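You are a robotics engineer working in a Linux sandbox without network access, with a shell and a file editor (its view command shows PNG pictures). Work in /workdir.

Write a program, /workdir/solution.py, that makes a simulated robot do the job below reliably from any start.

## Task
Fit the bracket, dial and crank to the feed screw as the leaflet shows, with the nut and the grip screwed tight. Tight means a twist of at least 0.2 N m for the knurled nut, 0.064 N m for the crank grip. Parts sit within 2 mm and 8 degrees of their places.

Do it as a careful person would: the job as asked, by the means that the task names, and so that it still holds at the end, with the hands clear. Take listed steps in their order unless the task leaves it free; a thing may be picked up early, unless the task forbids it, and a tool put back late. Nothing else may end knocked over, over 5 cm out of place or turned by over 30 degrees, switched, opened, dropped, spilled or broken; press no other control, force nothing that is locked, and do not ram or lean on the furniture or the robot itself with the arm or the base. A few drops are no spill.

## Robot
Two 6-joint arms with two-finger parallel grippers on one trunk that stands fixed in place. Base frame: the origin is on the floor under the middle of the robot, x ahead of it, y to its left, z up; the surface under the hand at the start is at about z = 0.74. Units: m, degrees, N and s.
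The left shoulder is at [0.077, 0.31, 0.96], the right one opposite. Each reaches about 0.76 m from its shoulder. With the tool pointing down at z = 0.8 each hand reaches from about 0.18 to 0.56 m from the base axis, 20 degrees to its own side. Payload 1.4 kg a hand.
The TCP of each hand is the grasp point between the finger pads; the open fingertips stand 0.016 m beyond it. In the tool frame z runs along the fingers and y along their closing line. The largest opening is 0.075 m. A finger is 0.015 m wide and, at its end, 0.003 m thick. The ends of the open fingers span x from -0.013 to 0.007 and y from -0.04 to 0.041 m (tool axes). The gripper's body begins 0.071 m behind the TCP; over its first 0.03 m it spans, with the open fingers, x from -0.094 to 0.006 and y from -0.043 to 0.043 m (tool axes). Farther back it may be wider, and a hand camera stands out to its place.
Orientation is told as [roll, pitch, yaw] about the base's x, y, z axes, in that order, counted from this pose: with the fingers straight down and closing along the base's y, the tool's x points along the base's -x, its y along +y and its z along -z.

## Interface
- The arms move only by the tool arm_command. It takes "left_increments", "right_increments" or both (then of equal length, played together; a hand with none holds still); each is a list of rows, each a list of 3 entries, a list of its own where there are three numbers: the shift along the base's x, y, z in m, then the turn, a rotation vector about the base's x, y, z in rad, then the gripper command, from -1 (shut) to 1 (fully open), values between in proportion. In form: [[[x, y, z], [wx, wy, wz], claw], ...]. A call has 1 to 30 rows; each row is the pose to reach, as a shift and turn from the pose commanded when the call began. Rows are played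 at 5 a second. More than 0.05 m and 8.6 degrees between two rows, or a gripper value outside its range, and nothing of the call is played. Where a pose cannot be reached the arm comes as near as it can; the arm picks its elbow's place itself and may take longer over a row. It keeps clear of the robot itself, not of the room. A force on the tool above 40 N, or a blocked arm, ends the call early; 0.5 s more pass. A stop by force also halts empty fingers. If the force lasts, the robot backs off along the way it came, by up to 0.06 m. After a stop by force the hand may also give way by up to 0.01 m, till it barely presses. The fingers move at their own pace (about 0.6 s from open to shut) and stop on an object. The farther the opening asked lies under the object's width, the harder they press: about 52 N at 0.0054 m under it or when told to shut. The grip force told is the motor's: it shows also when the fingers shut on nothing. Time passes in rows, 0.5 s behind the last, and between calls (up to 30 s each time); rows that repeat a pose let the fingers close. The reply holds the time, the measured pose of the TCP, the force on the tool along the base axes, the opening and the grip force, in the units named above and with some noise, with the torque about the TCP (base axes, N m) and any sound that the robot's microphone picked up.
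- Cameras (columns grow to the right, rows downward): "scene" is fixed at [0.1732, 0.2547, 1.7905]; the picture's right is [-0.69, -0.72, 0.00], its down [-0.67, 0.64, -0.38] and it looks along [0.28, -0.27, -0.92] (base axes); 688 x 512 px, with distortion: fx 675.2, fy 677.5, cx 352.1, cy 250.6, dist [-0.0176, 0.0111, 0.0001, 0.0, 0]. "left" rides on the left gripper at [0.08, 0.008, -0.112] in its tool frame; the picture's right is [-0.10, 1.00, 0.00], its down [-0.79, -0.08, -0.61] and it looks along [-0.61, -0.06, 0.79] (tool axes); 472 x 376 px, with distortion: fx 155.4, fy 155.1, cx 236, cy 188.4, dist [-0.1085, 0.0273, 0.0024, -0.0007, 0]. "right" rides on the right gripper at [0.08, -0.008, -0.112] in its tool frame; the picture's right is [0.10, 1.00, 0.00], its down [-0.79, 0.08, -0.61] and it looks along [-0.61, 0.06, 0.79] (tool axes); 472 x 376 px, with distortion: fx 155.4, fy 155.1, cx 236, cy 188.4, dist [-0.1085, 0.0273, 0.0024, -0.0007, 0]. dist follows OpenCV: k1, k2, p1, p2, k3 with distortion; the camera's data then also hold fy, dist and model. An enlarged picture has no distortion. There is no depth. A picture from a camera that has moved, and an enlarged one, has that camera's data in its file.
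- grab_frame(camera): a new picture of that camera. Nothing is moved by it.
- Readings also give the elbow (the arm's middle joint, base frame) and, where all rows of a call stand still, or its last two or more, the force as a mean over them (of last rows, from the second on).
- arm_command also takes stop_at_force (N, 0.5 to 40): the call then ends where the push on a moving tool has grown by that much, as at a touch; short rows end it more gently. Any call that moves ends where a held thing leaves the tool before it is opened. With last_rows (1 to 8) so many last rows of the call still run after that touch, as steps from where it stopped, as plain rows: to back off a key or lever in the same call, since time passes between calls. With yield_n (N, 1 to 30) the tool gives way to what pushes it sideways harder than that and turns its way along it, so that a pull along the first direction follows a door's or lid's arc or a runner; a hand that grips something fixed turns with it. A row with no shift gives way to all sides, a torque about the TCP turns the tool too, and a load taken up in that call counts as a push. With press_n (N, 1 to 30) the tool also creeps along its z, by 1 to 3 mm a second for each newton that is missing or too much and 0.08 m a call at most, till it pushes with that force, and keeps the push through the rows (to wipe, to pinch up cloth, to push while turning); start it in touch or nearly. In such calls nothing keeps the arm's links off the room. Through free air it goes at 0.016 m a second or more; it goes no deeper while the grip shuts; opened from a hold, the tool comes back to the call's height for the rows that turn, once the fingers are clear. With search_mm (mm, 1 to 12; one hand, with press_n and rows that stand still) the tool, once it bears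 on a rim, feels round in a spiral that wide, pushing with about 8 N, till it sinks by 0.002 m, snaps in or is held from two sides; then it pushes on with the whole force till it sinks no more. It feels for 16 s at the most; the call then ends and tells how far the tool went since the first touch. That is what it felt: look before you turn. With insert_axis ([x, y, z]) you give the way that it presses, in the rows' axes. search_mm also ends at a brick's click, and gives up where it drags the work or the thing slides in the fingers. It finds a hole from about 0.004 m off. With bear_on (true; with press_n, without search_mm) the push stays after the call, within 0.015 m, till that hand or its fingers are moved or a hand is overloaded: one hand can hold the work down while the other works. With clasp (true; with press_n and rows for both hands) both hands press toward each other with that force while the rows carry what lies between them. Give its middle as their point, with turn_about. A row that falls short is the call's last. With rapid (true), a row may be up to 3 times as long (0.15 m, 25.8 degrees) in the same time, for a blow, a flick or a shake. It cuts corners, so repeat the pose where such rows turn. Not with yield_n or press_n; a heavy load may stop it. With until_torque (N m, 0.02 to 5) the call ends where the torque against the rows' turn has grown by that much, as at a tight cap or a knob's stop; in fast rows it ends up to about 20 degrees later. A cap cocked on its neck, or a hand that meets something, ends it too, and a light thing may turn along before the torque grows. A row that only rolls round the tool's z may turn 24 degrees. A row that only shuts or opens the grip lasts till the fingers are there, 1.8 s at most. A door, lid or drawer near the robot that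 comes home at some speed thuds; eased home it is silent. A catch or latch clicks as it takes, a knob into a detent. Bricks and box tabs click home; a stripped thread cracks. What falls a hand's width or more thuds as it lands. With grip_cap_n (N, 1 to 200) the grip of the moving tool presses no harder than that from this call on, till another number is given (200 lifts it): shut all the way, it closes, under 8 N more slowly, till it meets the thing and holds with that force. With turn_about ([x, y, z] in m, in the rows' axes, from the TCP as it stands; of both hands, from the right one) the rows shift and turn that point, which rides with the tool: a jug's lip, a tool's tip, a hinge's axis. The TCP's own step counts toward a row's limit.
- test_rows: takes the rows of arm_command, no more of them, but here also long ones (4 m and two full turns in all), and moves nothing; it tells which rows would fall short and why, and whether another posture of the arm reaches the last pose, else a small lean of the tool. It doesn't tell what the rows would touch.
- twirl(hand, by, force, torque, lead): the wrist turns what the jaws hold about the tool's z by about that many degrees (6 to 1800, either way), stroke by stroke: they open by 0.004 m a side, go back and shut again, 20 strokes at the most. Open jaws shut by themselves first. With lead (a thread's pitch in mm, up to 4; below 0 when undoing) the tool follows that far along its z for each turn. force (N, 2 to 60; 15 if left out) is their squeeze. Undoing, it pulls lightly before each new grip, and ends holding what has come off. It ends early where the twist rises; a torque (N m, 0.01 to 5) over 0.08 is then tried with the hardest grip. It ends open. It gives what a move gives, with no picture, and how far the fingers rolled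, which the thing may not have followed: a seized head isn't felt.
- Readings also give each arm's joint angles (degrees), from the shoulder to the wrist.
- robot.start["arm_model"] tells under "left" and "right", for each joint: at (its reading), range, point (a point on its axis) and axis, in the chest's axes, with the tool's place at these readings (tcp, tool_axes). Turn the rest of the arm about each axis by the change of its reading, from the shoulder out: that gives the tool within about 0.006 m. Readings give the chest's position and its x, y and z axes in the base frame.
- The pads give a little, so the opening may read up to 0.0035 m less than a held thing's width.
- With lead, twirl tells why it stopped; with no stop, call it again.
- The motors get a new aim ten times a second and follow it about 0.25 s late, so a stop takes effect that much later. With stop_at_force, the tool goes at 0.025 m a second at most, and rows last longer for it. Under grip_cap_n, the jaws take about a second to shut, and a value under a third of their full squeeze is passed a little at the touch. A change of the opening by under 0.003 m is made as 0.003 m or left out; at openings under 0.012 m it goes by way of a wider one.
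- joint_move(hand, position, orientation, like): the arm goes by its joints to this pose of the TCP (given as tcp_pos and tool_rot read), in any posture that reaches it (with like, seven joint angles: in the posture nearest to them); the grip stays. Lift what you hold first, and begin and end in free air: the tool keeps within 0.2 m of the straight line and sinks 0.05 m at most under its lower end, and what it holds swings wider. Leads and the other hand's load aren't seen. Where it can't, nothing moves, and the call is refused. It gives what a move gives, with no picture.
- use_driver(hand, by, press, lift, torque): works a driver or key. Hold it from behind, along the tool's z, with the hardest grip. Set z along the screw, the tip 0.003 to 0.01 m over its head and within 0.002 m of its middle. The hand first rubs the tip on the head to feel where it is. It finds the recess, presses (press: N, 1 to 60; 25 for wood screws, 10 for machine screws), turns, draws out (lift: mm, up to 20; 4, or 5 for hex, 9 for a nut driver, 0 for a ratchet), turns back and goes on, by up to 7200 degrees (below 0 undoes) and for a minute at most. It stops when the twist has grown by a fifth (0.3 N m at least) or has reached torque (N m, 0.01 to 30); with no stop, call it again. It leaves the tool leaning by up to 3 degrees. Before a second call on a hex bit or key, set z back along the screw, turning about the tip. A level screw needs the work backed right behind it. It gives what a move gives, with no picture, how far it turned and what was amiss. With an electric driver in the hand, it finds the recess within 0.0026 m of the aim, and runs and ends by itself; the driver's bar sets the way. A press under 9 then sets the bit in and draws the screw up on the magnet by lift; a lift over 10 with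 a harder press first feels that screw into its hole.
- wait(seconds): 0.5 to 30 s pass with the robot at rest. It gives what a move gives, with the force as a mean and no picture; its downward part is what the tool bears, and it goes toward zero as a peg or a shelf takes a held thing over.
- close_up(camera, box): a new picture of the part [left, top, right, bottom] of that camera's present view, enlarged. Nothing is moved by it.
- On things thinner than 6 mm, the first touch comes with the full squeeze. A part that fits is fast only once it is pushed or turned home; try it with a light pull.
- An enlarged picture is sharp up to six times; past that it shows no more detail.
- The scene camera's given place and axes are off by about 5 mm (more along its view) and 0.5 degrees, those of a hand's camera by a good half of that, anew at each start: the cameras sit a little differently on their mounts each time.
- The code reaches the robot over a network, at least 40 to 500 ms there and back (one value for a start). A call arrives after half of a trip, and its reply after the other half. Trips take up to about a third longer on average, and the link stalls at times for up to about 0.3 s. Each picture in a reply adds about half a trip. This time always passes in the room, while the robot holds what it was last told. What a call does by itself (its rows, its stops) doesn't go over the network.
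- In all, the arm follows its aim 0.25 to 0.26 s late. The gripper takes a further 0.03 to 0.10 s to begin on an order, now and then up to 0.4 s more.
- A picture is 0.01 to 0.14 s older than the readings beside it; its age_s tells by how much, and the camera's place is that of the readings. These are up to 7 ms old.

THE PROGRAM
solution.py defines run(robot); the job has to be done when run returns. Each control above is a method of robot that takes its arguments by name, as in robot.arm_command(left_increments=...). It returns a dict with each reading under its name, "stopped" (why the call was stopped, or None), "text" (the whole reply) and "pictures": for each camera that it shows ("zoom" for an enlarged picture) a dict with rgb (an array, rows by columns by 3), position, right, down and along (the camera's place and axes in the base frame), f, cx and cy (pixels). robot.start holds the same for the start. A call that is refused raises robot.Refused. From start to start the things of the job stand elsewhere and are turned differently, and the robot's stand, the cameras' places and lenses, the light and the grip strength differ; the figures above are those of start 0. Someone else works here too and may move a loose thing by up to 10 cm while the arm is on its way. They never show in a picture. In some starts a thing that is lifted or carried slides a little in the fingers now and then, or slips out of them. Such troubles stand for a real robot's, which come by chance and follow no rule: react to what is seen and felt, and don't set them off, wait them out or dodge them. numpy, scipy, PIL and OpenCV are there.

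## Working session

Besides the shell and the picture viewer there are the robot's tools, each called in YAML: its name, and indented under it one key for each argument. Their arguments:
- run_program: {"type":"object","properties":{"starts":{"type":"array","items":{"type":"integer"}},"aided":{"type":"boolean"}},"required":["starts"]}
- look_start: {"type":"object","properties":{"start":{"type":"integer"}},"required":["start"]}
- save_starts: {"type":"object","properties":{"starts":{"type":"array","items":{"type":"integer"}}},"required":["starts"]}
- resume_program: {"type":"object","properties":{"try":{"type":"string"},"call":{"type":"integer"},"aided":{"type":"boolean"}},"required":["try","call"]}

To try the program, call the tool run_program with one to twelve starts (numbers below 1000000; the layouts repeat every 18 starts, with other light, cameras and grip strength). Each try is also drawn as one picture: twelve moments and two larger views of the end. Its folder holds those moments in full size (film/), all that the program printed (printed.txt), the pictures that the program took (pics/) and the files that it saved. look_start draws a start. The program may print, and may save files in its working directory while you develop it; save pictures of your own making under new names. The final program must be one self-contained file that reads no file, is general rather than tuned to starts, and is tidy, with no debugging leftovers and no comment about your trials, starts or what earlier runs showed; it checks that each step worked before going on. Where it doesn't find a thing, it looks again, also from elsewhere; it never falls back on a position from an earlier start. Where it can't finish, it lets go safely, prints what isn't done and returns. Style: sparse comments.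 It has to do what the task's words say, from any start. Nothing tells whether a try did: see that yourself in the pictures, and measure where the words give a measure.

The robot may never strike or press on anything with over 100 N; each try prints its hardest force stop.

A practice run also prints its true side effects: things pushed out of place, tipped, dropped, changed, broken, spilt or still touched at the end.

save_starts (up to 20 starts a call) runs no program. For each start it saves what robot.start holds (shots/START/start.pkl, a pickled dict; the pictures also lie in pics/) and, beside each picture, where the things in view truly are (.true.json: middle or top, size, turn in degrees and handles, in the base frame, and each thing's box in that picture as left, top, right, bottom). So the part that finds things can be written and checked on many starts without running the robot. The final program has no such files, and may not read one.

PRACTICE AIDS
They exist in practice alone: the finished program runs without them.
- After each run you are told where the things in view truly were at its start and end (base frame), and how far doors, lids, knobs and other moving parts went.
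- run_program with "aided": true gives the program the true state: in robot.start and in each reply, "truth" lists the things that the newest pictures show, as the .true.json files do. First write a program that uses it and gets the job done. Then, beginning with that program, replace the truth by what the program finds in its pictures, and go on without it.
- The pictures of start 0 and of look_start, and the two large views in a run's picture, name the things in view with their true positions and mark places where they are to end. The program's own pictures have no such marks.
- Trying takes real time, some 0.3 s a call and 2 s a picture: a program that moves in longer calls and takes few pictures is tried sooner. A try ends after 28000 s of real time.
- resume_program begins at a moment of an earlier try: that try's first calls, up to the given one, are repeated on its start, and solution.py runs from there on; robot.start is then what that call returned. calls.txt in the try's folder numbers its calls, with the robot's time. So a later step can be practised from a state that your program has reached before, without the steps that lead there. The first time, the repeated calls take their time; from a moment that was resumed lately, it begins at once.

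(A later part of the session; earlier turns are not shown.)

```bash
cd /workdir && cat src/h_work.py
```

```text
class Handler(Planner):
    """Picks parts up, measures them in the hand and sets them down."""

    def glide(self, arm, goal, step=0.005, within=1.2 * MM):
        """Goes to a pose nearly above or below, trimming the lag on the way. False if it is held up."""
        level = raised(goal, max(0, arm.pose[2, 3] - goal[2, 3]))
        off = gap(level, arm.pose)
        if norm(off[:2]) > 0.008 or norm(off[3:]) > 0.07:
            arm.follow([level], 0.01, 0.05)
        aim = arm.readings([goal])[0]
        drop = aim[2, 3] - arm.read[2, 3]
        count = int(abs(drop) / step) + 1
        for k in range(1, count + 4):
            want = raised(aim, -drop * max(1 - k / count, 0))
            move = gap(want, arm.read)
            if k > count and norm(move[:3]) < within:
                break
            if norm(move[:3]) > 0.03 or norm(move[3:]) > 0.12:
                return False
            for _ in range(2):
                if arm.steer(want):
                    return False
                note("  glide", arm.pose[2, 3] - BOARD_TOP, gap(want, arm.read), gap(arm.command, arm.read)[:3], arm.force / 1e3)
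                if drop > 0 or arm.read[2, 3] - want[2, 3] < 0.003:
                    break
            else:
                return False
        return arm.read[2, 3] - aim[2, 3] < 0.0025

    def in_sight(self, arm, tool, part, pose):
        """The share of a part at that pose that no other thing hides from a hand's camera."""
        arm.lens.T = tool @ arm.mount
        return arm.lens.clear(apply(pose, part.kind.shape.edges[::3, 0]), self.landmarks() + self.bodies(part)).mean()

    def find_held(self, arm, part, views, loose, pivots, others):
        """Updates how a part sits between the fingers; it may have slid or pivoted there."""
        pose, (across, axis, along) = arm.pose @ arm.held, arm.pose[:3, :3].T

        def attempt(turns, slides):
            guesses = [nudge(pose, np.r_[across * a + along * b, axis * turn], apply(arm.pose, PAD))
                       for turn in turns for a in slides for b in slides]
            return locate(views, part.kind.shape, guesses, 0.006, spread(loose, loose, 0.2, 0.2), others, axis * pivots)

        T, support = attempt([0], [0])
        for enough, turns, slides in [(0.68, np.arange(-4, 5) * 0.035, [0]), (0.58, np.arange(-4, 5) * 0.15, np.arange(-2, 3) * 0.009)]:
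            if support < enough and pivots > 0.03:
                wider = attempt(turns, slides)
                if wider[1] > support + 0.05:
                    T, support = wider
        note("held", support, gap(T, pose), "at", apply(inv(self.base), T[:3, 3]), tilt_of(T), views=views, bodies=[(part.kind.shape, T), *others])
        if support > 0.48:
            part.pose, arm.held = T, inv(arm.pose) @ T
        return support > 0.48

    def in_hand(self, arm, part, pivots=0.05):
        part.pose = arm.pose @ arm.held
        view = self.dress(arm.zoom(part.corners(0.008)), arm)
        return self.find_held(arm, part, [view], 2, pivots, self.landmarks() + self.bodies(part))

    def overlook(self, arm, tool, part, carried=False):
        """The lowest pose above a grasp from which the hand's camera has the part in sight."""
        poses = [arm.above(tool, rise) for rise in (0.035, 0.06, 0.08)]
        shown = [self.in_sight(arm, T, part, T @ arm.held if carried else part.pose) for T in poses]
        return poses[np.argmax(np.minimum(shown, 0.85))]

    def approach(self, arm, part, G):
        """Brings the open fingers round a part."""
        kind, threaded = part.kind, self.threaded(part)
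        arm.jaws(gape(kind) * MM)
        self.travel(arm, arm.above(part.pose @ G, 0.035) if threaded else self.overlook(arm, part.pose @ G, part))
        self.look(arm)
        if not threaded:
            tilt = min((0, *RESTS.get(kind, ())), key=lambda t: abs(t - tilt_of(part.pose)))
            pose, support = self.measure(self.dress(arm.zoom(part.corners(0.015)), arm), part, 0.012, tilt=tilt)
            if support < 0.55:
                raise Lost(f"the {kind.name} isn't where it was")
            if not kind.period:
                pose = pose @ frame(R=rot_z(yaw_of(inv(pose) @ part.pose)))
            moved, part.pose = gap(pose, part.pose), pose
            note("moved", moved)
            if norm(moved[:3]) > 0.015 or norm(moved[3:]) > 0.25:
                raise Trouble(f"the {kind.name} lies otherwise than it seemed")
        if gap(arm.pose, part.pose @ G)[2] > 0.045:
            arm.follow([raised(part.pose @ G, 0.025)], 0.01, 0.05)
        for _ in range(2):
            free = self.glide(arm, part.pose @ G, 0.008)
            arm.held = inv(arm.pose) @ part.pose
            hidden = not threaded and self.in_sight(arm, arm.pose, part, part.pose) < 0.5
            if not (hidden or self.in_hand(arm, part, 0.02) or threaded) or not free and gap(arm.pose, part.pose @ G)[2] > 0.004:
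                raise Lost(f"the fingers didn't get round the {kind.name}")
            if norm(gap(part.pose @ G, arm.pose)[:3] * [1, 1, 2]) < 2.5 * MM:
                break

    def take(self, arm, part, G):
        self.approach(arm, part, G)
        threaded = self.threaded(part)
        arm.jaws(0, grip_cap_n=25)
        note("width", arm.width * 1e3, self.robot.last[arm.side + "_grasp_force"])
        if not -4 < arm.width / MM - part.kind.width < 3:
            raise Lost(f"the fingers didn't close on the {part.kind.name}")
        arm.load, arm.held, arm.taken = part, inv(arm.pose) @ part.pose, arm.pose
        if not threaded:
            arm.follow([raised(arm.pose, 0.02), self.overlook(arm, arm.pose, part, True)], 0.01)
            if not self.in_hand(arm, part):
                raise Trouble(f"the {part.kind.name} sits oddly in the fingers")
        note("grasp miss", gap(arm.held, inv(G)))

    def let_go(self, arm):
        kind, arm.load = arm.load.kind if arm.load else None, None
        arm.jaws(max(gape(kind) * MM if kind else 0, min(arm.width + 0.014 * (arm.claw < -0.9), 0.075)))

    def release(self, arm, rise):
        self.let_go(arm)
        arm.follow([arm.above(arm.pose, rise)], 0.02)

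    def set_down(self, arm, target):
        part = arm.load
        self.travel(arm, raised(target, 0.02) @ inv(arm.held))
        self.look(arm)
        self.in_hand(arm, part)
        self.glide(arm, raised(target, 0.5 * MM) @ inv(arm.held), within=1.5 * MM)
        self.let_go(arm)
        arm.follow([raised(arm.pose, 0.02), self.overlook(arm, arm.pose, part)], 0.02)
        tilt = min((0, *RESTS.get(part.kind, ())), key=lambda t: abs(t - tilt_of(target)))
        part.pose, support = self.measure(self.dress(arm.zoom(part.corners(0.02)), arm), part, 0.012, tilt=tilt)
        truth(self, TRUE[part.kind])
        if support < 0.55:
            raise Lost(f"the {part.kind.name} didn't stay where it was set down")

    def put_aside(self, arm):
        """Frees a hand that holds a part, on the screw or on the board."""
        part = arm.load
        if self.threaded(part):
            return self.release(arm, 0.2 - part.seat)
        for spot in self.free_spots(part)[:40]:
            for _, target in self.puts(arm, part, inv(arm.held), spot):
                return self.set_down(arm, target)
        back = arm.taken @ arm.held
        self.set_down(arm, raised(back, max(0, lowest(part.kind, part.home) - lowest(part.kind, back))))


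class Fitter(Handler):
    """Sets parts on the screw, with the free hand's camera watching from the side."""

    def watch(self, arm, tools, point):
        """Brings the free hand's camera to where it sees the point across the working hand's line of sight."""
        helper, ahead = self.other(arm), heading_of(tools[0])
        poses = [helper.pose]
        for heading, far, high, pitch, squint in product(range(-110, 111, 20), (0.22, 0.27, 0.33), (0.03, 0.09),
                                                         (30, 50), (-35, 0, 35)):
            if heading * helper.sign < 35 and abs(wrap(heading - ahead, 180)) > 35:
                R = hand_axes(heading + squint, pitch)
                poses.append(frame(point + rot_z(heading) @ [-far, 0, high] - R @ helper.mount[:3, 3], R))
        rays = point - (poses @ helper.mount)[:, :3, 3]
        across = np.abs(np.cross(unit(rays), rot_z(ahead)[:, 0])[:, 2])
        merit = (across - 1.5 * np.linalg.norm(rays, axis=1) + 0.1 * np.minimum(helper.room(poses) - 5, 0)
                 + 20 * np.minimum(self.clearance(poses, hand_balls(75), np.r_[self.obstacles(), self.SPINDLE]) - 0.04, 0)
                 + 20 * np.minimum(self.apart(helper.balls(poses), arm.balls(tools)) - 0.065, 0))
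        merit[0] += 0.15
        points = point + np.array(list(product((-1, 0, 1), (-1, 0, 1), (-2, -1, 0, 1)))) * 0.022
        best = -np.inf, None
        for i in np.argsort(-merit)[:40]:
            helper.lens.T = poses[i] @ helper.mount
            best = max(best, (merit[i] + helper.lens.clear(points, [(hand(75), poses[i])]).mean(), i))
        note("watch", best[1], best[0], across[best[1]], norm(rays[best[1]]))
        if helper.opening < 70:
            helper.jaws(0.075)
        if best[1]:
            self.travel(helper, poses[best[1]], polite=True)
            self.look(helper)

    def sights(self, arms, part, points):
        """Enlarged pictures, each with its camera's place set right by what the part goes on."""
        shape, pose = SCREW, self.base
        if part.kind is GRIP:
            shape, pose = self.crank.body
        elif part.kind is NUT and self.threaded(part):
            shape, pose = next(p.body for p in self.parts if p.kind is DIAL)
            points = np.r_[points, apply(pose, shape.edges[::9, 0])]
        for a in arms:
            if np.abs(a.q - a.fixes[-1][0]).max() > 0.35:
                self.look(a)
        views = [self.dress(a.zoom(points), a) for a in arms]
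        for v in views:
            others = [b for b in self.landmarks() + self.bodies() if b[0] is not shape]
            T, support = locate([v], shape, [pose], 0.004, spread(1.5, 1.5, 0.01, 0.01), others, least=0.03)
            note("  sight", support, gap(T, pose)[:3])
            if support > 0.35:
                v.T = pose @ inv(T) @ v.T
        return views

    def gauge(self, arm, pivots):
        """Measures the held part against what it goes on, from both hands. Returns by how much it was off."""
        part = arm.load
        before = part.pose = arm.pose @ arm.held
        foot = np.r_[self.seat(part)[:2, 3], min(before[2, 3], BOARD_TOP + entry(part))]
        points = np.r_[part.corners(0.006), [foot - UP * 0.025, [*foot[:2], BOARD_TOP + entry(part)]]]
        views = self.sights([arm, self.other(arm)], part, points)
        stack = [(SCREW, self.base), *(p.body for p in self.parts if p.fitted)]
        seen = self.find_held(arm, part, views, 3, pivots, stack)
        truth(self, TRUE[part.kind])
        if not seen and not self.threaded(part):
            raise Trouble(f"the {part.kind.name} can't be made out over its place")
        return norm(gap(part.pose, before)[:3])

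    def inspect(self, part, arms, fall=0.0):
        """Measures a part that stands on the screw and may have fallen by up to `fall`. False if it isn't seen."""
        views = self.sights(arms, part, np.r_[part.corners(0.008), part.corners(0.008) - UP * fall])
        guesses = [raised(part.pose, -d) for d in np.linspace(0, fall, int(fall / 0.004) + 1)]
        pose, support = locate(views, part.kind.shape, guesses, 0.004, spread(0.7, 3, 2, 4 if part.kind.period else 0),
                               self.landmarks() + self.bodies(part))
        note("inspect", part.kind.name, support, gap(pose, self.seat(part)), views=views, bodies=[(part.kind.shape, pose)])
        truth(self, TRUE[part.kind])
        if support > 0.45:
            part.pose = pose
        return support > 0.45

    def release_height(self, arm, yaw):
        """How low the held part's foot can go before it or the fingertips meet something."""
        part = arm.load
        if part.kind in LEADS:
            return entry(part) - 5.5 * MM
        if part.kind is CRANK and abs(wrap(yaw + 90)) > 10:
            return 0.1645
        x, y, z = apply(inv(arm.held), FINGER_CORNER)
        aside = np.hypot(np.hypot(x, y) / MM, part.kind.width / 2)
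        under = [p.seat + top * MM for p in self.parts if p.fitted for _, r, top in p.kind.bulk if r > aside - 3]
        return max(part.seat, max(under, default=0) - z) + 0.5 * MM

    def check_hold(self, arm, yaw):
        part = arm.load
        if self.place_ease(arm, part, [self.seat(part, yaw) @ inv(arm.held)])[0] < -3:
            raise Trouble(f"the {part.kind.name} has shifted too far in the fingers")

    def lower(self, arm, yaw):
        """Takes the held part down to where it can be let go, backing off and measuring anew where it catches."""
        part, top = arm.load, entry(arm.load) + 0.006

        def go(height, shift=(0, 0), **options):
            pose = nudge(self.seat(part, yaw), np.r_[shift, height - part.seat, 0, 0, 0])
            return self.glide(arm, pose @ inv(arm.held), **options)

        for tries, shift in enumerate(np.array([(0, 0), (0, 0), (0.8, 0), (-0.8, 0), (0, 0.8), (0, -0.8)]) * MM):
            start = min(top, part.pose[2, 3] - BOARD_TOP + 0.011 * (tries > 0))
            for _ in range(3):
                self.check_hold(arm, yaw)
                go(start, shift)
                if self.gauge(arm, 0.05 if start > entry(part) else 0.02) < 1.5 * MM:
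                    break
            low = self.release_height(arm, yaw)
            for height in [h for h in (0.171,) if low + 0.01 < h < start - 0.004] + [low]:
                free = go(height, shift, within=1.5 * MM)
                self.gauge(arm, 0)
                if part.pose[2, 3] - BOARD_TOP > height + 0.003:
                    note("BLOCKED", free, height)
                    break
            else:
                return
        raise Trouble(f"the {part.kind.name} won't go down")

    def slide_on(self, arm, target):
        part, yaw = arm.load, yaw_of(inv(self.base) @ target)
        threaded = self.threaded(part)
        height = part.pose[2, 3] - BOARD_TOP + MM if threaded else entry(part) + 0.02

        def tool(z, turn=yaw):
            return raised(self.seat(part, turn), z - part.seat) @ inv(arm.held)

        self.check_hold(arm, yaw)
        if threaded:
            now = yaw_of(inv(self.base) @ part.pose)
            yaw = now + wrap(yaw - now) if part.kind.period else now
            path = [tool(height, turn) for turn in np.linspace(now, yaw, 8)]
        else:
            self.travel(arm, tool(height))
            self.look(arm)
            path = [tool(height)]
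        self.watch(arm, [*path[::-1], tool((height + part.seat) / 2, yaw), tool(part.seat, yaw)],
                   raised(self.seat(part), entry(part) - part.seat)[:3, 3])
        if threaded:
            arm.follow(path, 0.01, 0.06)
        if part.kind is GRIP and not self.inspect(self.crank, self.arms):
            raise Trouble("the crank can't be made out")
        self.gauge(arm, 0.05)
        self.lower(arm, yaw)
        if part.kind in LEADS:
            self.start_thread(arm, yaw)
        self.release(arm, 0.2 - (part.pose[2, 3] - BOARD_TOP) if part.kind is not GRIP else 0.035)
        self.check_seat(part, [arm] if part.kind in LEADS else self.arms)

    def check_seat(self, part, arms):
        seat = self.seat(part, yaw_of(inv(self.base) @ part.pose))
        part.pose = raised(seat, part.pose[2, 3] - seat[2, 3])
        if not self.inspect(part, arms, 0 if part.kind in LEADS else max(0, part.pose[2, 3] - seat[2, 3])):
            raise Lost(f"the {part.kind.name} isn't seen on the screw")
        yaw = yaw_of(inv(self.base) @ part.pose)
        askew = part.kind.period and abs(wrap(yaw + 90, part.kind.period)) > 8
        if part.kind not in LEADS and abs(part.pose[2, 3] - seat[2, 3]) < 0.002 and not askew:
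            part.pose, part.fitted = self.seat(part, yaw), True

    def start_thread(self, arm, yaw):
        """Gives the held part a first bit of a turn, so that it stands when let go."""
        part, G = arm.load, inv(arm.held)
        self.park(self.other(arm))
        yaws = self.sweep(arm, part, G)
        turn = float(np.clip(wrap(yaw - yaws[-1] - 90) + 90, 0, 70)) if len(yaws) else 0
        height = self.release_height(arm, yaw) - part.seat
        reads = arm.readings([raised(self.seat(part, yaw - t), height - LEADS[part.kind] * t / 180) @ G
                              for t in np.linspace(0, turn, int(turn / 6) + 2)])
        arm.play(reads)
        note("start thread", turn, "M", arm.moment, arm.force / 1e3)
        self.let_go(arm)
        arm.play(reads[::-1])
        truth(self, TRUE[part.kind])

    def screw_down(self, part):
        """Turns a part home stroke by stroke, till the pads slip on it."""
        kind = part.kind
        arm, G, yaws = self.plan_strokes(part)
        note("strokes", arm.side, tilt_of(G @ frame(R=TOOL_DOWN)), yaws[0], yaws[-1])
        self.park(self.other(arm))
        yaws = np.linspace(yaws[0], yaws[-1], int((yaws[0] - yaws[-1]) / 7.4) + 2)
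        lead = LEADS[kind] * (yaws[0] - yaws[-1] - 5) / 360
        left = part.pose[2, 3] - BOARD_TOP - part.seat

        def arc(turns, sink=0.0):
            heights = np.maximum(np.linspace(left, left - sink, len(turns)), 0)
            return arm.readings([raised(self.seat(part, yaw), z) @ G for yaw, z in zip(turns, heights)])

        rest = np.argmax(np.minimum(arm.room([raised(T, 0.035) for T in arc(yaws)]), 6) - 0.01 * np.arange(len(yaws)))
        part.pose = raised(self.seat(part, yaws[rest]), left)
        self.approach(arm, part, G)
        for turns in (yaws[rest:], yaws[::-1]):
            arm.play(arc(turns))
            self.look(arm)
        trims, twists, home = np.zeros((2, 6)), [], 0
        for count in range(int(0.02 / lead)):
            hard = kind is NUT and left < MM
            for back in (0, 1):
                reads = arc(yaws, lead)[::1 - 2 * back]
                stopped = arm.play([nudge(T, trims[back]) for T in reads], first=gape(kind) * MM * back,
                                   grip_cap_n=200 if hard else 25)
                if stopped or not back and abs(arm.width / MM - kind.width) > 4:
                    raise Trouble(f"a stroke on the {kind.name} went amiss: {stopped or 'the fingers missed it'}")
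                miss = gap(reads[-1], arm.read)
                trims[back] += 0.6 * miss * [1, 1, 1, 0.5, 0.5, 0]
                if not back:
                    twists.append(arm.moment[2])
                    note(" stroke", count, left * 1e3, "M", arm.moment[2], arm.width * 1e3, miss, arm.force / 1e3)
            home += left < 0
            left -= lead
            part.pose = raised(self.seat(part), max(left, 0))
            rise = min(twists[-2:]) - np.median(twists[:6])
            done = home * lead > 0.8 * LEADS[kind] and (rise > 0.08 or home * lead > 2.5 * LEADS[kind])
            if done or count % 4 == 3 and left > 0:
                if not self.inspect(part, [arm]):
                    raise Trouble(f"the {kind.name} can't be made out")
                seen = part.pose[2, 3] - BOARD_TOP - part.seat
                if done and seen < 0.0018:
                    part.pose, part.fitted = self.seat(part), True
                    arm.play(arc(yaws[:rest + 1]))
                    return self.release(arm, 0.035)
                left, home = seen if done else (left + seen) / 2, 0
        raise Trouble(f"the {kind.name} doesn't come tight")
```

```bash
cd /workdir && cat src/c_parts.py src/g_plan.py src/i_job.py
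```

```text
def hull_of(*circles):
    a = np.arange(40) * np.pi / 20
    points = np.concatenate([np.c_[x + r * np.cos(a), r * np.sin(a)] for x, r in circles])
    return points[ConvexHull(points).vertices]


def washer(radius, height, bore, edge):
    return Shape().lathe([(bore, 0), (radius - edge, 0), (radius, edge), (radius, height - edge),
                          (radius - edge, height), (bore, height), (bore, 0)])


def bracket():
    s = Shape(2).lathe([(0, 8), (22, 8), (22, 19.3), (21.3, 20), (13.7, 20), (13.7, 16)], solid=False)
    s.lathe([(14.7, 16), (6.35, 16), (6.35, 0)]).prism(hull_of((0, 23), (30.2, 8.9), (-30.2, 8.9)), 0, 8)
    for x in (30.2, -30.2):
        s.lathe([(4.4, 8), (3.4, 8), (3.4, 0)], at=(x, 0))
    return s.block([(*p, z) for p in hull_of((0, 22)) for z in (8, 16)])


def crank():
    s = Shape().prism(hull_of((-13.4, 12.3), (44, 9.05)), 0, 12).box(-4.6, 4.6, -4.6, 4.6, 0, 12, hole=True)
    return s.lathe([(4.5, 12), (3.5, 12), (3.5, 0)], at=(THROW / MM, 0))


def board():
    s = Shape(6).box(-175, 105, -360, 360, -15, 0, foot=False)
    s.step = 2
    s.box(-14, 14, -284, -256, 0, 14)
    for sy in (1, -1):
        s.box(-26.4, 26.4, *sorted((sy * 22.4, sy * 32.4)), 0, 22)
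        for sx in (1, -1):
            s.box(*sorted((sx * 16.4, sx * 26.4)), *sorted((sy * 6, sy * 22.4)), 0, 22)
    return s


def screw():
    s = Shape(2).box(-16, 16, -22, 22, 0, 26)
    s.step = 1
    s.lathe([(0, 26), (7.8, 26), (7.8, 86), (13, 86), (13, 92), (6, 92), (6, 149.6), (4.2, 150.6)])
    s.box(-4.15, 4.15, -4.15, 4.15, 150.6, 163).step = 0.6
    return s.lathe([(0, 163), (3.8, 163), (3.8, 178.3), (3.05, 181), (0, 181)])


@lru_cache(None)
def hand(opening):
    """What a hand hides, for an opening in mm."""
    s = Shape()
    for side in (1, -1):
        s.block([(x, side * (opening / 2 + y), z) for x, y, z in
                 [(8, -1, 16.5), (-6, -1, 16.5), (8, 3.5, 16.5), (-6, 3.5, 16.5),
                  (8, -1, -34), (-55, -1, -34), (8, 18, -34), (-55, 10, -34)]])
        s.block([(x, side * (opening / 2 + y), z) for x, y, z in
                 [(8, -1, -34), (-55, -1, -34), (8, 18, -34), (-55, 10, -34)]
                 + [(x, y, z) for x in (9, -96) for y in (-1, 28) for z in (-46, -62)]])
    s.block([(x, y, z) for x in (10, -97) for y in (-50, 50) for z in (-55, -88)])
    return s.block([(x, y, z) for x in (-13, -80) for y in (-34, 34) for z in (-88, -240)])


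@lru_cache(None)
def fingertips(opening):
    """The fingers' outline as their own camera sees it."""
    s = Shape(1)
    for side in (1, -1):
        points = [(x, side * (opening / 2 + y), z) for x, y, z in
                  [(7, 13.45, -28), (7, 6.94, -12.41), (7, 2.29, 13.5), (7, 1.79, 14.4), (7, 1.15, 14.4), (5, 0, 16),
                   (-4.77, 0, 16), (-15.19, 0, 5), (-25.29, 0, -10), (-32.07, 0, -25)]]
            s.line(a, b, UP, -UP)
    return s


@lru_cache(None)
def hand_balls(opening):
    """Balls (x, y, z, radius with some room) that fill a hand."""
    balls = [(-45, 0, z, 38) for z in (-100, -130, -165, -200)] + [(87, 0, -119, 21)]
    balls += [(x, 0, -118, 10) for x in (0, 20, 40, 60)]
    balls += [(x, y, -71, 18) for x in (-4, -30, -56, -82) for y in (-34, -11, 11, 34)]
    for side in (1, -1):
        balls += [(x, side * (opening / 2 + y), z, r) for x, y, z, r in
                  [(4.5, 2, 13.5, 2.5), (-3, 2, 13, 3), (3, 3, 4, 5), (-9, 2, 4, 5), (1, 5, -8, 8), (-17, 3, -8, 8),
                   (0, 8, -23, 10), (-28, 4, -23, 10), (-2, 15, -44, 14), (-40, 14, -44, 14), (-78, 14, -52, 16)]]
    return np.array(balls) * MM


@dataclass(frozen=True, eq=False)
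class Kind:
    """A sort of part. Lengths in mm, from the middle of its foot."""
    name: str
    shape: Shape
    height: float
    width: float            # between the fingers
    hold: float             # how high the fingers' lowest corner goes
    bulk: tuple             # upright cylinders that hold it: x, radius, top
    face: tuple             # inner and outer radius of its top
    colour: tuple           # red and blue over green, and brightness: logs, against the board's
    period: float = 0       # the turn after which it looks the same; 0 where it is round


THROW = 44.3 * MM
BOARD, SCREW = board(), screw()
RACE = Kind("thrust race", washer(13, 9, 6.6, 0.5), 9, 26, 3, ((0, 13, 9),), (7, 12), (-0.08, 0.26, -0.07))
BRACKET = Kind("bracket", bracket(), 20, 44, 10, ((0, 23, 20), (27, 13, 8), (-27, 13, 8)), (15, 21), (-0.1, 0.13, 0.14), 180)
HUB = Kind("hub", Shape().lathe([(6.35, 0), (19, 0), (19, 3.1), (18.2, 3.9), (11, 3.9), (11, 25), (10, 26), (6.35, 26),
                                 (6.35, 0)]), 26, 22, 9, ((0, 19, 4), (0, 11, 26)), (7, 10), (0.08, -0.28, -0.45))
DIAL = Kind("dial", washer(25.1, 18, 11.6, 1), 18, 50.4, 4, ((0, 25.2, 18),), (13, 24), (-0.08, 0.26, -0.07))
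FIBRE = Kind("fibre washer", washer(17.1, 4, 11.5, 0.65), 4, 34.2, -2.2, ((0, 17, 4),), (12, 16.5), (0.48, 0.05, -0.52))
CRANK = Kind("crank", crank(), 12, 22, -2.5, ((-13, 12.3, 12), (6, 12, 12), (25, 11, 12), (44, 9, 12)), (6, 11),
             (-0.06, 0.26, -0.11), 360)
WASHER = Kind("black washer", washer(11, 4, 4.3, 0.7), 4, 22, -2.2, ((0, 11, 4),), (5, 10), (-0.04, 0.17, -0.9))
NUT = Kind("nut", Shape(1.2).lathe([(4.2, 0), (6.9, 0), (6.9, 3), (12.2, 3), (13.3, 4.5), (13.3, 13.5), (12.2, 15), (4.7, 15),
                                    (4.7, 0)], hidden=(2,)), 15, 26, 4, ((0, 13.3, 15),), (5.5, 12), (0.08, -0.33, -0.33))
GRIP = Kind("grip", Shape(1).lathe([(0, 0), (1.6, 0), (2.7, 1), (2.7, 10), (6.5, 10), (6.5, 14), (6, 14), (8.1, 20.7), (8.9, 38.2),
                                    (8.5, 51.7), (6, 56.7), (0, 58)], hidden=(2, 3, 6, 7, 8, 9)),
            58, 17.6, 24, ((0, 9, 58),), (0, 7), (-0.02, 0.11, -1.03))
KINDS = [RACE, BRACKET, HUB, DIAL, FIBRE, CRANK, WASHER, NUT, GRIP]
STEPS = [(RACE, 92), (BRACKET, 101), (RACE, 117), (HUB, 126), (DIAL, 130), (FIBRE, 148), (CRANK, 152), (WASHER, 164),
         (NUT, 168), (GRIP, 154)]
RACKED = {RACE, FIBRE, CRANK, WASHER, GRIP}
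LEADS = {NUT: 1.25 * MM, GRIP: 1.0 * MM}
# The tilts, other than upright, at which a part can lie.
RESTS = {NUT: (180, 90), GRIP: (88,), HUB: (110,), RACE: (90,), DIAL: (90,)}
BOARD_TOP = 0.755
FINGER_CORNER = np.array([6.3, 0, 15.4]) * MM
PAD = np.array([1, 0, 10]) * MM


def lowest(kind, pose):
    return apply(pose, kind.shape.edges[:, 0])[:, 2].min()


def resting(kind, point, yaw, tilt):
    """A part on the floor at that point, its top tilted toward the heading yaw."""
    R = rot_z(yaw) @ rot([0, np.radians(tilt), 0])
    return frame(point - np.r_[R[:2, 2] * kind.height * MM / 2, lowest(kind, frame(R=R))], R)


def gape(kind):
    """How wide the fingers open for a part, in mm."""
    return round(kind.width + 14)


def grasp(kind, yaw, pitch):
    """The tool in a part's frame, with the pads' ends on the part's axis."""
    R = hand_axes(yaw, pitch)
    beyond = 0 if pitch > 55 else 4 if kind.height > 24 else 1
    point = rot_z(yaw) @ [beyond, 0, kind.hold + 7.6] + [22 * (kind is CRANK), 0, 0]
    return frame(point * MM - R @ PAD, R)


@dataclass
class Plan:
    merit: float
    arm: Arm
    grasp: np.ndarray
    target: np.ndarray      # where the part is to go


class Planner(Bench):
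    """Chooses hand, lean and heading by reach and room."""

    def ease(self, arm, poses, lift, opening, blocks):
        """How well the hand can be at each pose and lifted above it; 0 is just enough, 10 is plenty."""
        both = [*poses, *(raised(T, lift) for T in poses)]
        room = arm.room(both) - np.repeat([3, 0.5], len(poses))
        clear = np.minimum(self.clearance(both, hand_balls(opening), blocks),
                           self.limb_clearance(arm, arm.chain.solve(both)[0], blocks) - 0.005)
        return np.minimum(np.minimum(room * 0.8, 10), np.where(clear < 0, clear / MM, 4 + clear / MM)).reshape(2, -1).min(0)

    def pick_ease(self, arm, part, poses):
        aside = np.array([abs(wrap(heading_of(T) - bearing(T[:3, 3] - arm.chain.root))) for T in poses])
        blocks = self.obstacles([part])
        if not self.threaded(part):
            blocks = np.r_[blocks, self.SPINDLE]
        return self.ease(arm, poses, 0.035, gape(part.kind), blocks) * (1 - aside / 600)

    def place_ease(self, arm, part, poses):
        """The ease of hand poses that hold a part on its seat."""
        top = part.pose[2, 3] - BOARD_TOP if self.threaded(part) else entry(part) + 0.015
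        blocks = self.obstacles([p for p in self.parts if p.fitted or p is part])
        return self.ease(arm, poses, top + 0.005 - part.seat, gape(part.kind), blocks)

    def grasps(self, kind, pose, pitch):
        """The ways to close on a part with the hand at about this lean."""
        tilt = tilt_of(pose)
        over = frame(UP * kind.height * MM, rot([0, np.pi, 0]))
        if tilt > 135:
            return [over @ grasp(kind, yaw, pitch) for yaw in range(0, 360, 10)]
        if tilt > 45:
            down = bearing(-pose[2, :2])
            ways = [grasp(kind, down, tilt + pitch), over @ grasp(kind, 180 - down, 180 - tilt + pitch)]
        else:
            ways = [grasp(kind, yaw, pitch) for yaw in range(0, 360, 180 if kind is CRANK else 10)]
        foot = apply(inv(self.base), [*pose[:2, 3], lowest(kind, pose)])
        floor = foot[2] + BOARD_TOP if tilt > 45 or foot[2] < 0.003 else 0
        tips = np.array([FINGER_CORNER, [-0.005, 0, 0.016]])
        return [inv(pose) @ raised(pose @ G, max(0, floor + 0.6 * MM - apply(pose @ G, tips)[:, 2].min())) for G in ways]

    def yaws(self, part, G):
        """The turns that a part may be given on the screw."""
        if part.kind is BRACKET:
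            return np.array([93, -87])
        if part.kind is CRANK:
            return np.array([-90] if self.threaded(part) else [-90, -115, -130, -150, -65, -50, -30])
        return np.arange(-120, 121, 10) - heading_of(G)

    def plan(self, part, pose):
        """The best way to take the part from that pose straight to the screw."""
        kind, tilt, threaded = part.kind, tilt_of(pose), self.threaded(part)
        if tilt > 135:
            return None
        pitches = np.array([70, 80, 90]) - tilt if tilt > 45 else (45, 60, 72) if threaded else (45, 40, 52)
        best = Plan(-np.inf, None, None, None)
        for arm, pitch in product(self.arms, pitches):
            grasps = self.grasps(kind, pose, pitch)[:1 if tilt > 45 else None]
            picks = self.pick_ease(arm, part, [pose @ G for G in grasps])
            for i in np.argsort(-picks)[:None if kind.period else 1]:
                if picks[i] < max(0, best.merit - 2):
                    break
                G = grasps[i]
                yaws = self.yaws(part, G)
                targets = [self.seat(part, yaw) for yaw in yaws]
                places = self.place_ease(arm, part, [T @ G for T in targets])
                aside = np.abs(wrap(yaws + heading_of(G) + 35 * arm.sign - 40 * (kind in LEADS)))
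                merit = np.minimum(places, picks[i]) + 0.1 * (places + picks[i]) - 0.01 * aside - 0.05 * abs(pitch - pitches[0])
                if kind is CRANK:
                    merit += 8 * (yaws == -90)
                j = np.where(places >= 0, merit, -np.inf).argmax()
                if places[j] >= 0 and merit[j] > best.merit:
                    best = Plan(merit[j], arm, G, targets[j])
        return best if best.arm else None

    def free_spots(self, part):
        """Empty patches of the board, the handiest first."""
        blocks = np.r_[self.obstacles([part]), self.SPINDLE]
        spots = np.array(list(product(np.arange(-0.14, 0.07, 0.035), np.arange(-0.315, 0.32, 0.035), [0.004])))
        size = max(part.kind.height / 2, *(abs(x) + r for x, r, _ in part.kind.bulk)) * MM
        spots = spots[self.distances(spots, blocks[blocks[:, 6] > MM]) > size + 0.012] * [1, 1, 0]
        return sorted(apply(self.base, spots), key=lambda p: 0.3 * norm(p - part.pose[:3, 3])
                      + min(abs(norm((p - a.chain.root)[:2]) - 0.36) for a in self.arms))

    def puts(self, arm, part, G, spot):
        """The ways to set a held part down at a spot, as (ease, pose); only upright or on its side."""
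        kind = part.kind
        headings = range(-110, 111, 20)
        poses = [] if kind is GRIP else [frame(spot, rot_z(h - heading_of(G))) for h in headings]
        for tilt in (t for t in RESTS.get(kind, ()) if t < 180):
            for h, side in product(headings, (0, 180)):
                # The axis is left leaning a little the way that it stands, and drops flat when let go.
                lean = 8 * (kind is NUT and tilt_of(part.pose) > 135)
                poses.append(resting(kind, spot, h + side, tilt + lean) @ frame(R=rot_z(side - heading_of(G))))
        ease = self.pick_ease(arm, part, [T @ G for T in poses])
        return sorted(((e, T) for e, T in zip(ease, poses) if e >= 2), key=lambda p: -p[0])

    def plan_ferry(self, part):
        """A way to set the part down on the board so that it can go on from there."""
        inverted, picks = tilt_of(part.pose) > 135, []
        for arm in self.arms:
            grasps = [G for pitch in ((52, 48) if inverted else (0, 15, 30, 45)) for G in self.grasps(part.kind, part.pose, pitch)]
            ease = self.pick_ease(arm, part, [part.pose @ G for G in grasps])
            picks += [(ease[i], arm, grasps[i]) for i in np.argsort(-ease)[:3 if part.kind.period else 1] if ease[i] >= 0]
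        best = None
        for spot in self.free_spots(part)[:40]:
            for ease, arm, G in sorted(picks, key=lambda p: -p[0])[:3]:
                for put, target in self.puts(arm, part, G, spot)[:6]:
                    if best and min(put, ease + 3) <= best.merit:
                        break
                    onward = self.plan(part, target)
                    if onward and (not best or min(put, ease + 3, onward.merit) > best.merit):
                        best = Plan(min(put, ease + 3, onward.merit), arm, G, target)
                    if best and best.merit >= min(6, ease + 3):
                        return best
        return best

    def sweep(self, arm, part, G):
        """The longest run of turns, falling, through which the hand can hold a part on its thread."""
        yaws = np.arange(130, -131, -5) - heading_of(G)
        ease = self.ease(arm, [self.seat(part, yaw) @ G for yaw in yaws], 0.01, gape(part.kind),
                         self.obstacles([p for p in self.parts if p.fitted or p is part]))
        good = yaws[ease > 1]
        return max(np.split(good, np.flatnonzero(np.diff(good) < -6) + 1), key=len)

    def plan_strokes(self, part):
        """The hand, grasp and turns for screwing a part down."""
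        options = [(arm, grasp(part.kind, 0, pitch), pitch) for pitch in (45, 55, 65, 75) for arm in self.arms]
        sweeps = [self.sweep(arm, part, G) for arm, G, _ in options]
        i = np.argmax([min(len(s), 29) - 0.1 * o[2] for s, o in zip(sweeps, options)])
        if len(sweeps[i]) < 8:
            raise Trouble(f"no hand can turn the {part.kind.name}")
        cut = max(0, len(sweeps[i]) - 29) // 2
        return *options[i][:2], sweeps[i][cut:cut + 29]


class Job(Fitter):
    def prepare(self):
        self.find_board()
        for arm in self.arms:
            self.calibrate(arm)
        self.survey(self.parts)

    def advance(self, part):
        """One step with a part: onto the screw, down its thread, or to a handier place."""
        if part.kind in LEADS and self.threaded(part):
            return self.screw_down(part)
        plan = self.plan(part, part.pose)
        ferry = None if self.threaded(part) or plan and plan.merit >= 1 else self.plan_ferry(part)
        if ferry and (not plan or ferry.merit > plan.merit + 1):
            plan = ferry
        if not plan:
            raise Trouble(f"no hand can take the {part.kind.name} where it lies")
        note("PLAN", part.kind.name, "ferry" if plan is ferry else "", plan.arm.side, plan.merit, "pitch", tilt_of(plan.grasp @ frame(R=TOOL_DOWN)), heading_of(part.pose @ plan.grasp), heading_of(plan.target @ plan.grasp))
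        part.home = part.pose
        self.take(plan.arm, part, plan.grasp)
        if plan is ferry:
            self.set_down(plan.arm, plan.target)
        else:
            self.slide_on(plan.arm, plan.target)

    def free_hands(self):
        for arm in self.arms:
            if arm.load:
                self.put_aside(arm)
            elif arm.claw < -0.9 or self.clearance([arm.pose], hand_balls(arm.opening), np.r_[self.obstacles(), self.SPINDLE])[0] < 0.015:
                self.release(arm, 0.04)

    def search(self, part):
        """Finds a part anew: on the screw if it was last near there, else round where it was."""
        near, seat = self.base[:3, 3] if part.pose is None else part.pose[:3, 3], self.seat(part)
        if part.pose is not None and norm((near - seat[:3, 3])[:2]) < 0.02 and near[2] > seat[2, 3] - 0.01:
            part.pose = raised(self.seat(part, yaw_of(part.pose)), min(near[2] - BOARD_TOP, entry(part) - 0.005) - part.seat)
            try:
                return self.check_seat(part, self.arms)
            except Lost:
                pass
        part.pose = None
        self.survey([part], near)

    def fit(self, part):
        trouble, lost = None, part.pose is None
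        for _ in range(12):
            try:
                checkpoint(self, f"p{self.parts.index(part)}_{_}")
                if trouble:
                    self.free_hands()
                if lost:
                    self.search(part)
                trouble, lost = None, False
                if part.pose is None:
                    raise Lost(f"the {part.kind.name} wasn't found")
                if not part.fitted:
                    self.advance(part)
                if part.fitted:
                    return
            except (Trouble, self.robot.Refused) as e:
                if isinstance(e, Lost) and part.pose is None:
                    raise
                trouble, lost = e, lost or isinstance(e, Lost)
                note("TROUBLE", type(e).__name__, e)
                truth(self, TRUE[part.kind])
                raise_in_dev(self)
        raise trouble or Trouble(f"the {part.kind.name} doesn't sit in its place")


def run(robot):
    job = Job(Counted(robot))
    try:
        job.prepare()
        for part in job.parts:
            job.fit(part)
    except (Trouble, robot.Refused) as trouble:
        print(f"Stopped: {trouble}. Not done:", ", ".join(p.kind.name for p in job.parts if not p.fitted))
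        note("GAVE UP", trouble)
    try:
        job.free_hands()
        if job.base is not None:
            for arm in job.arms:
                job.park(arm)
    except (Trouble, robot.Refused) as trouble:
        print(f"The hands aren't quite clear: {trouble}")
```

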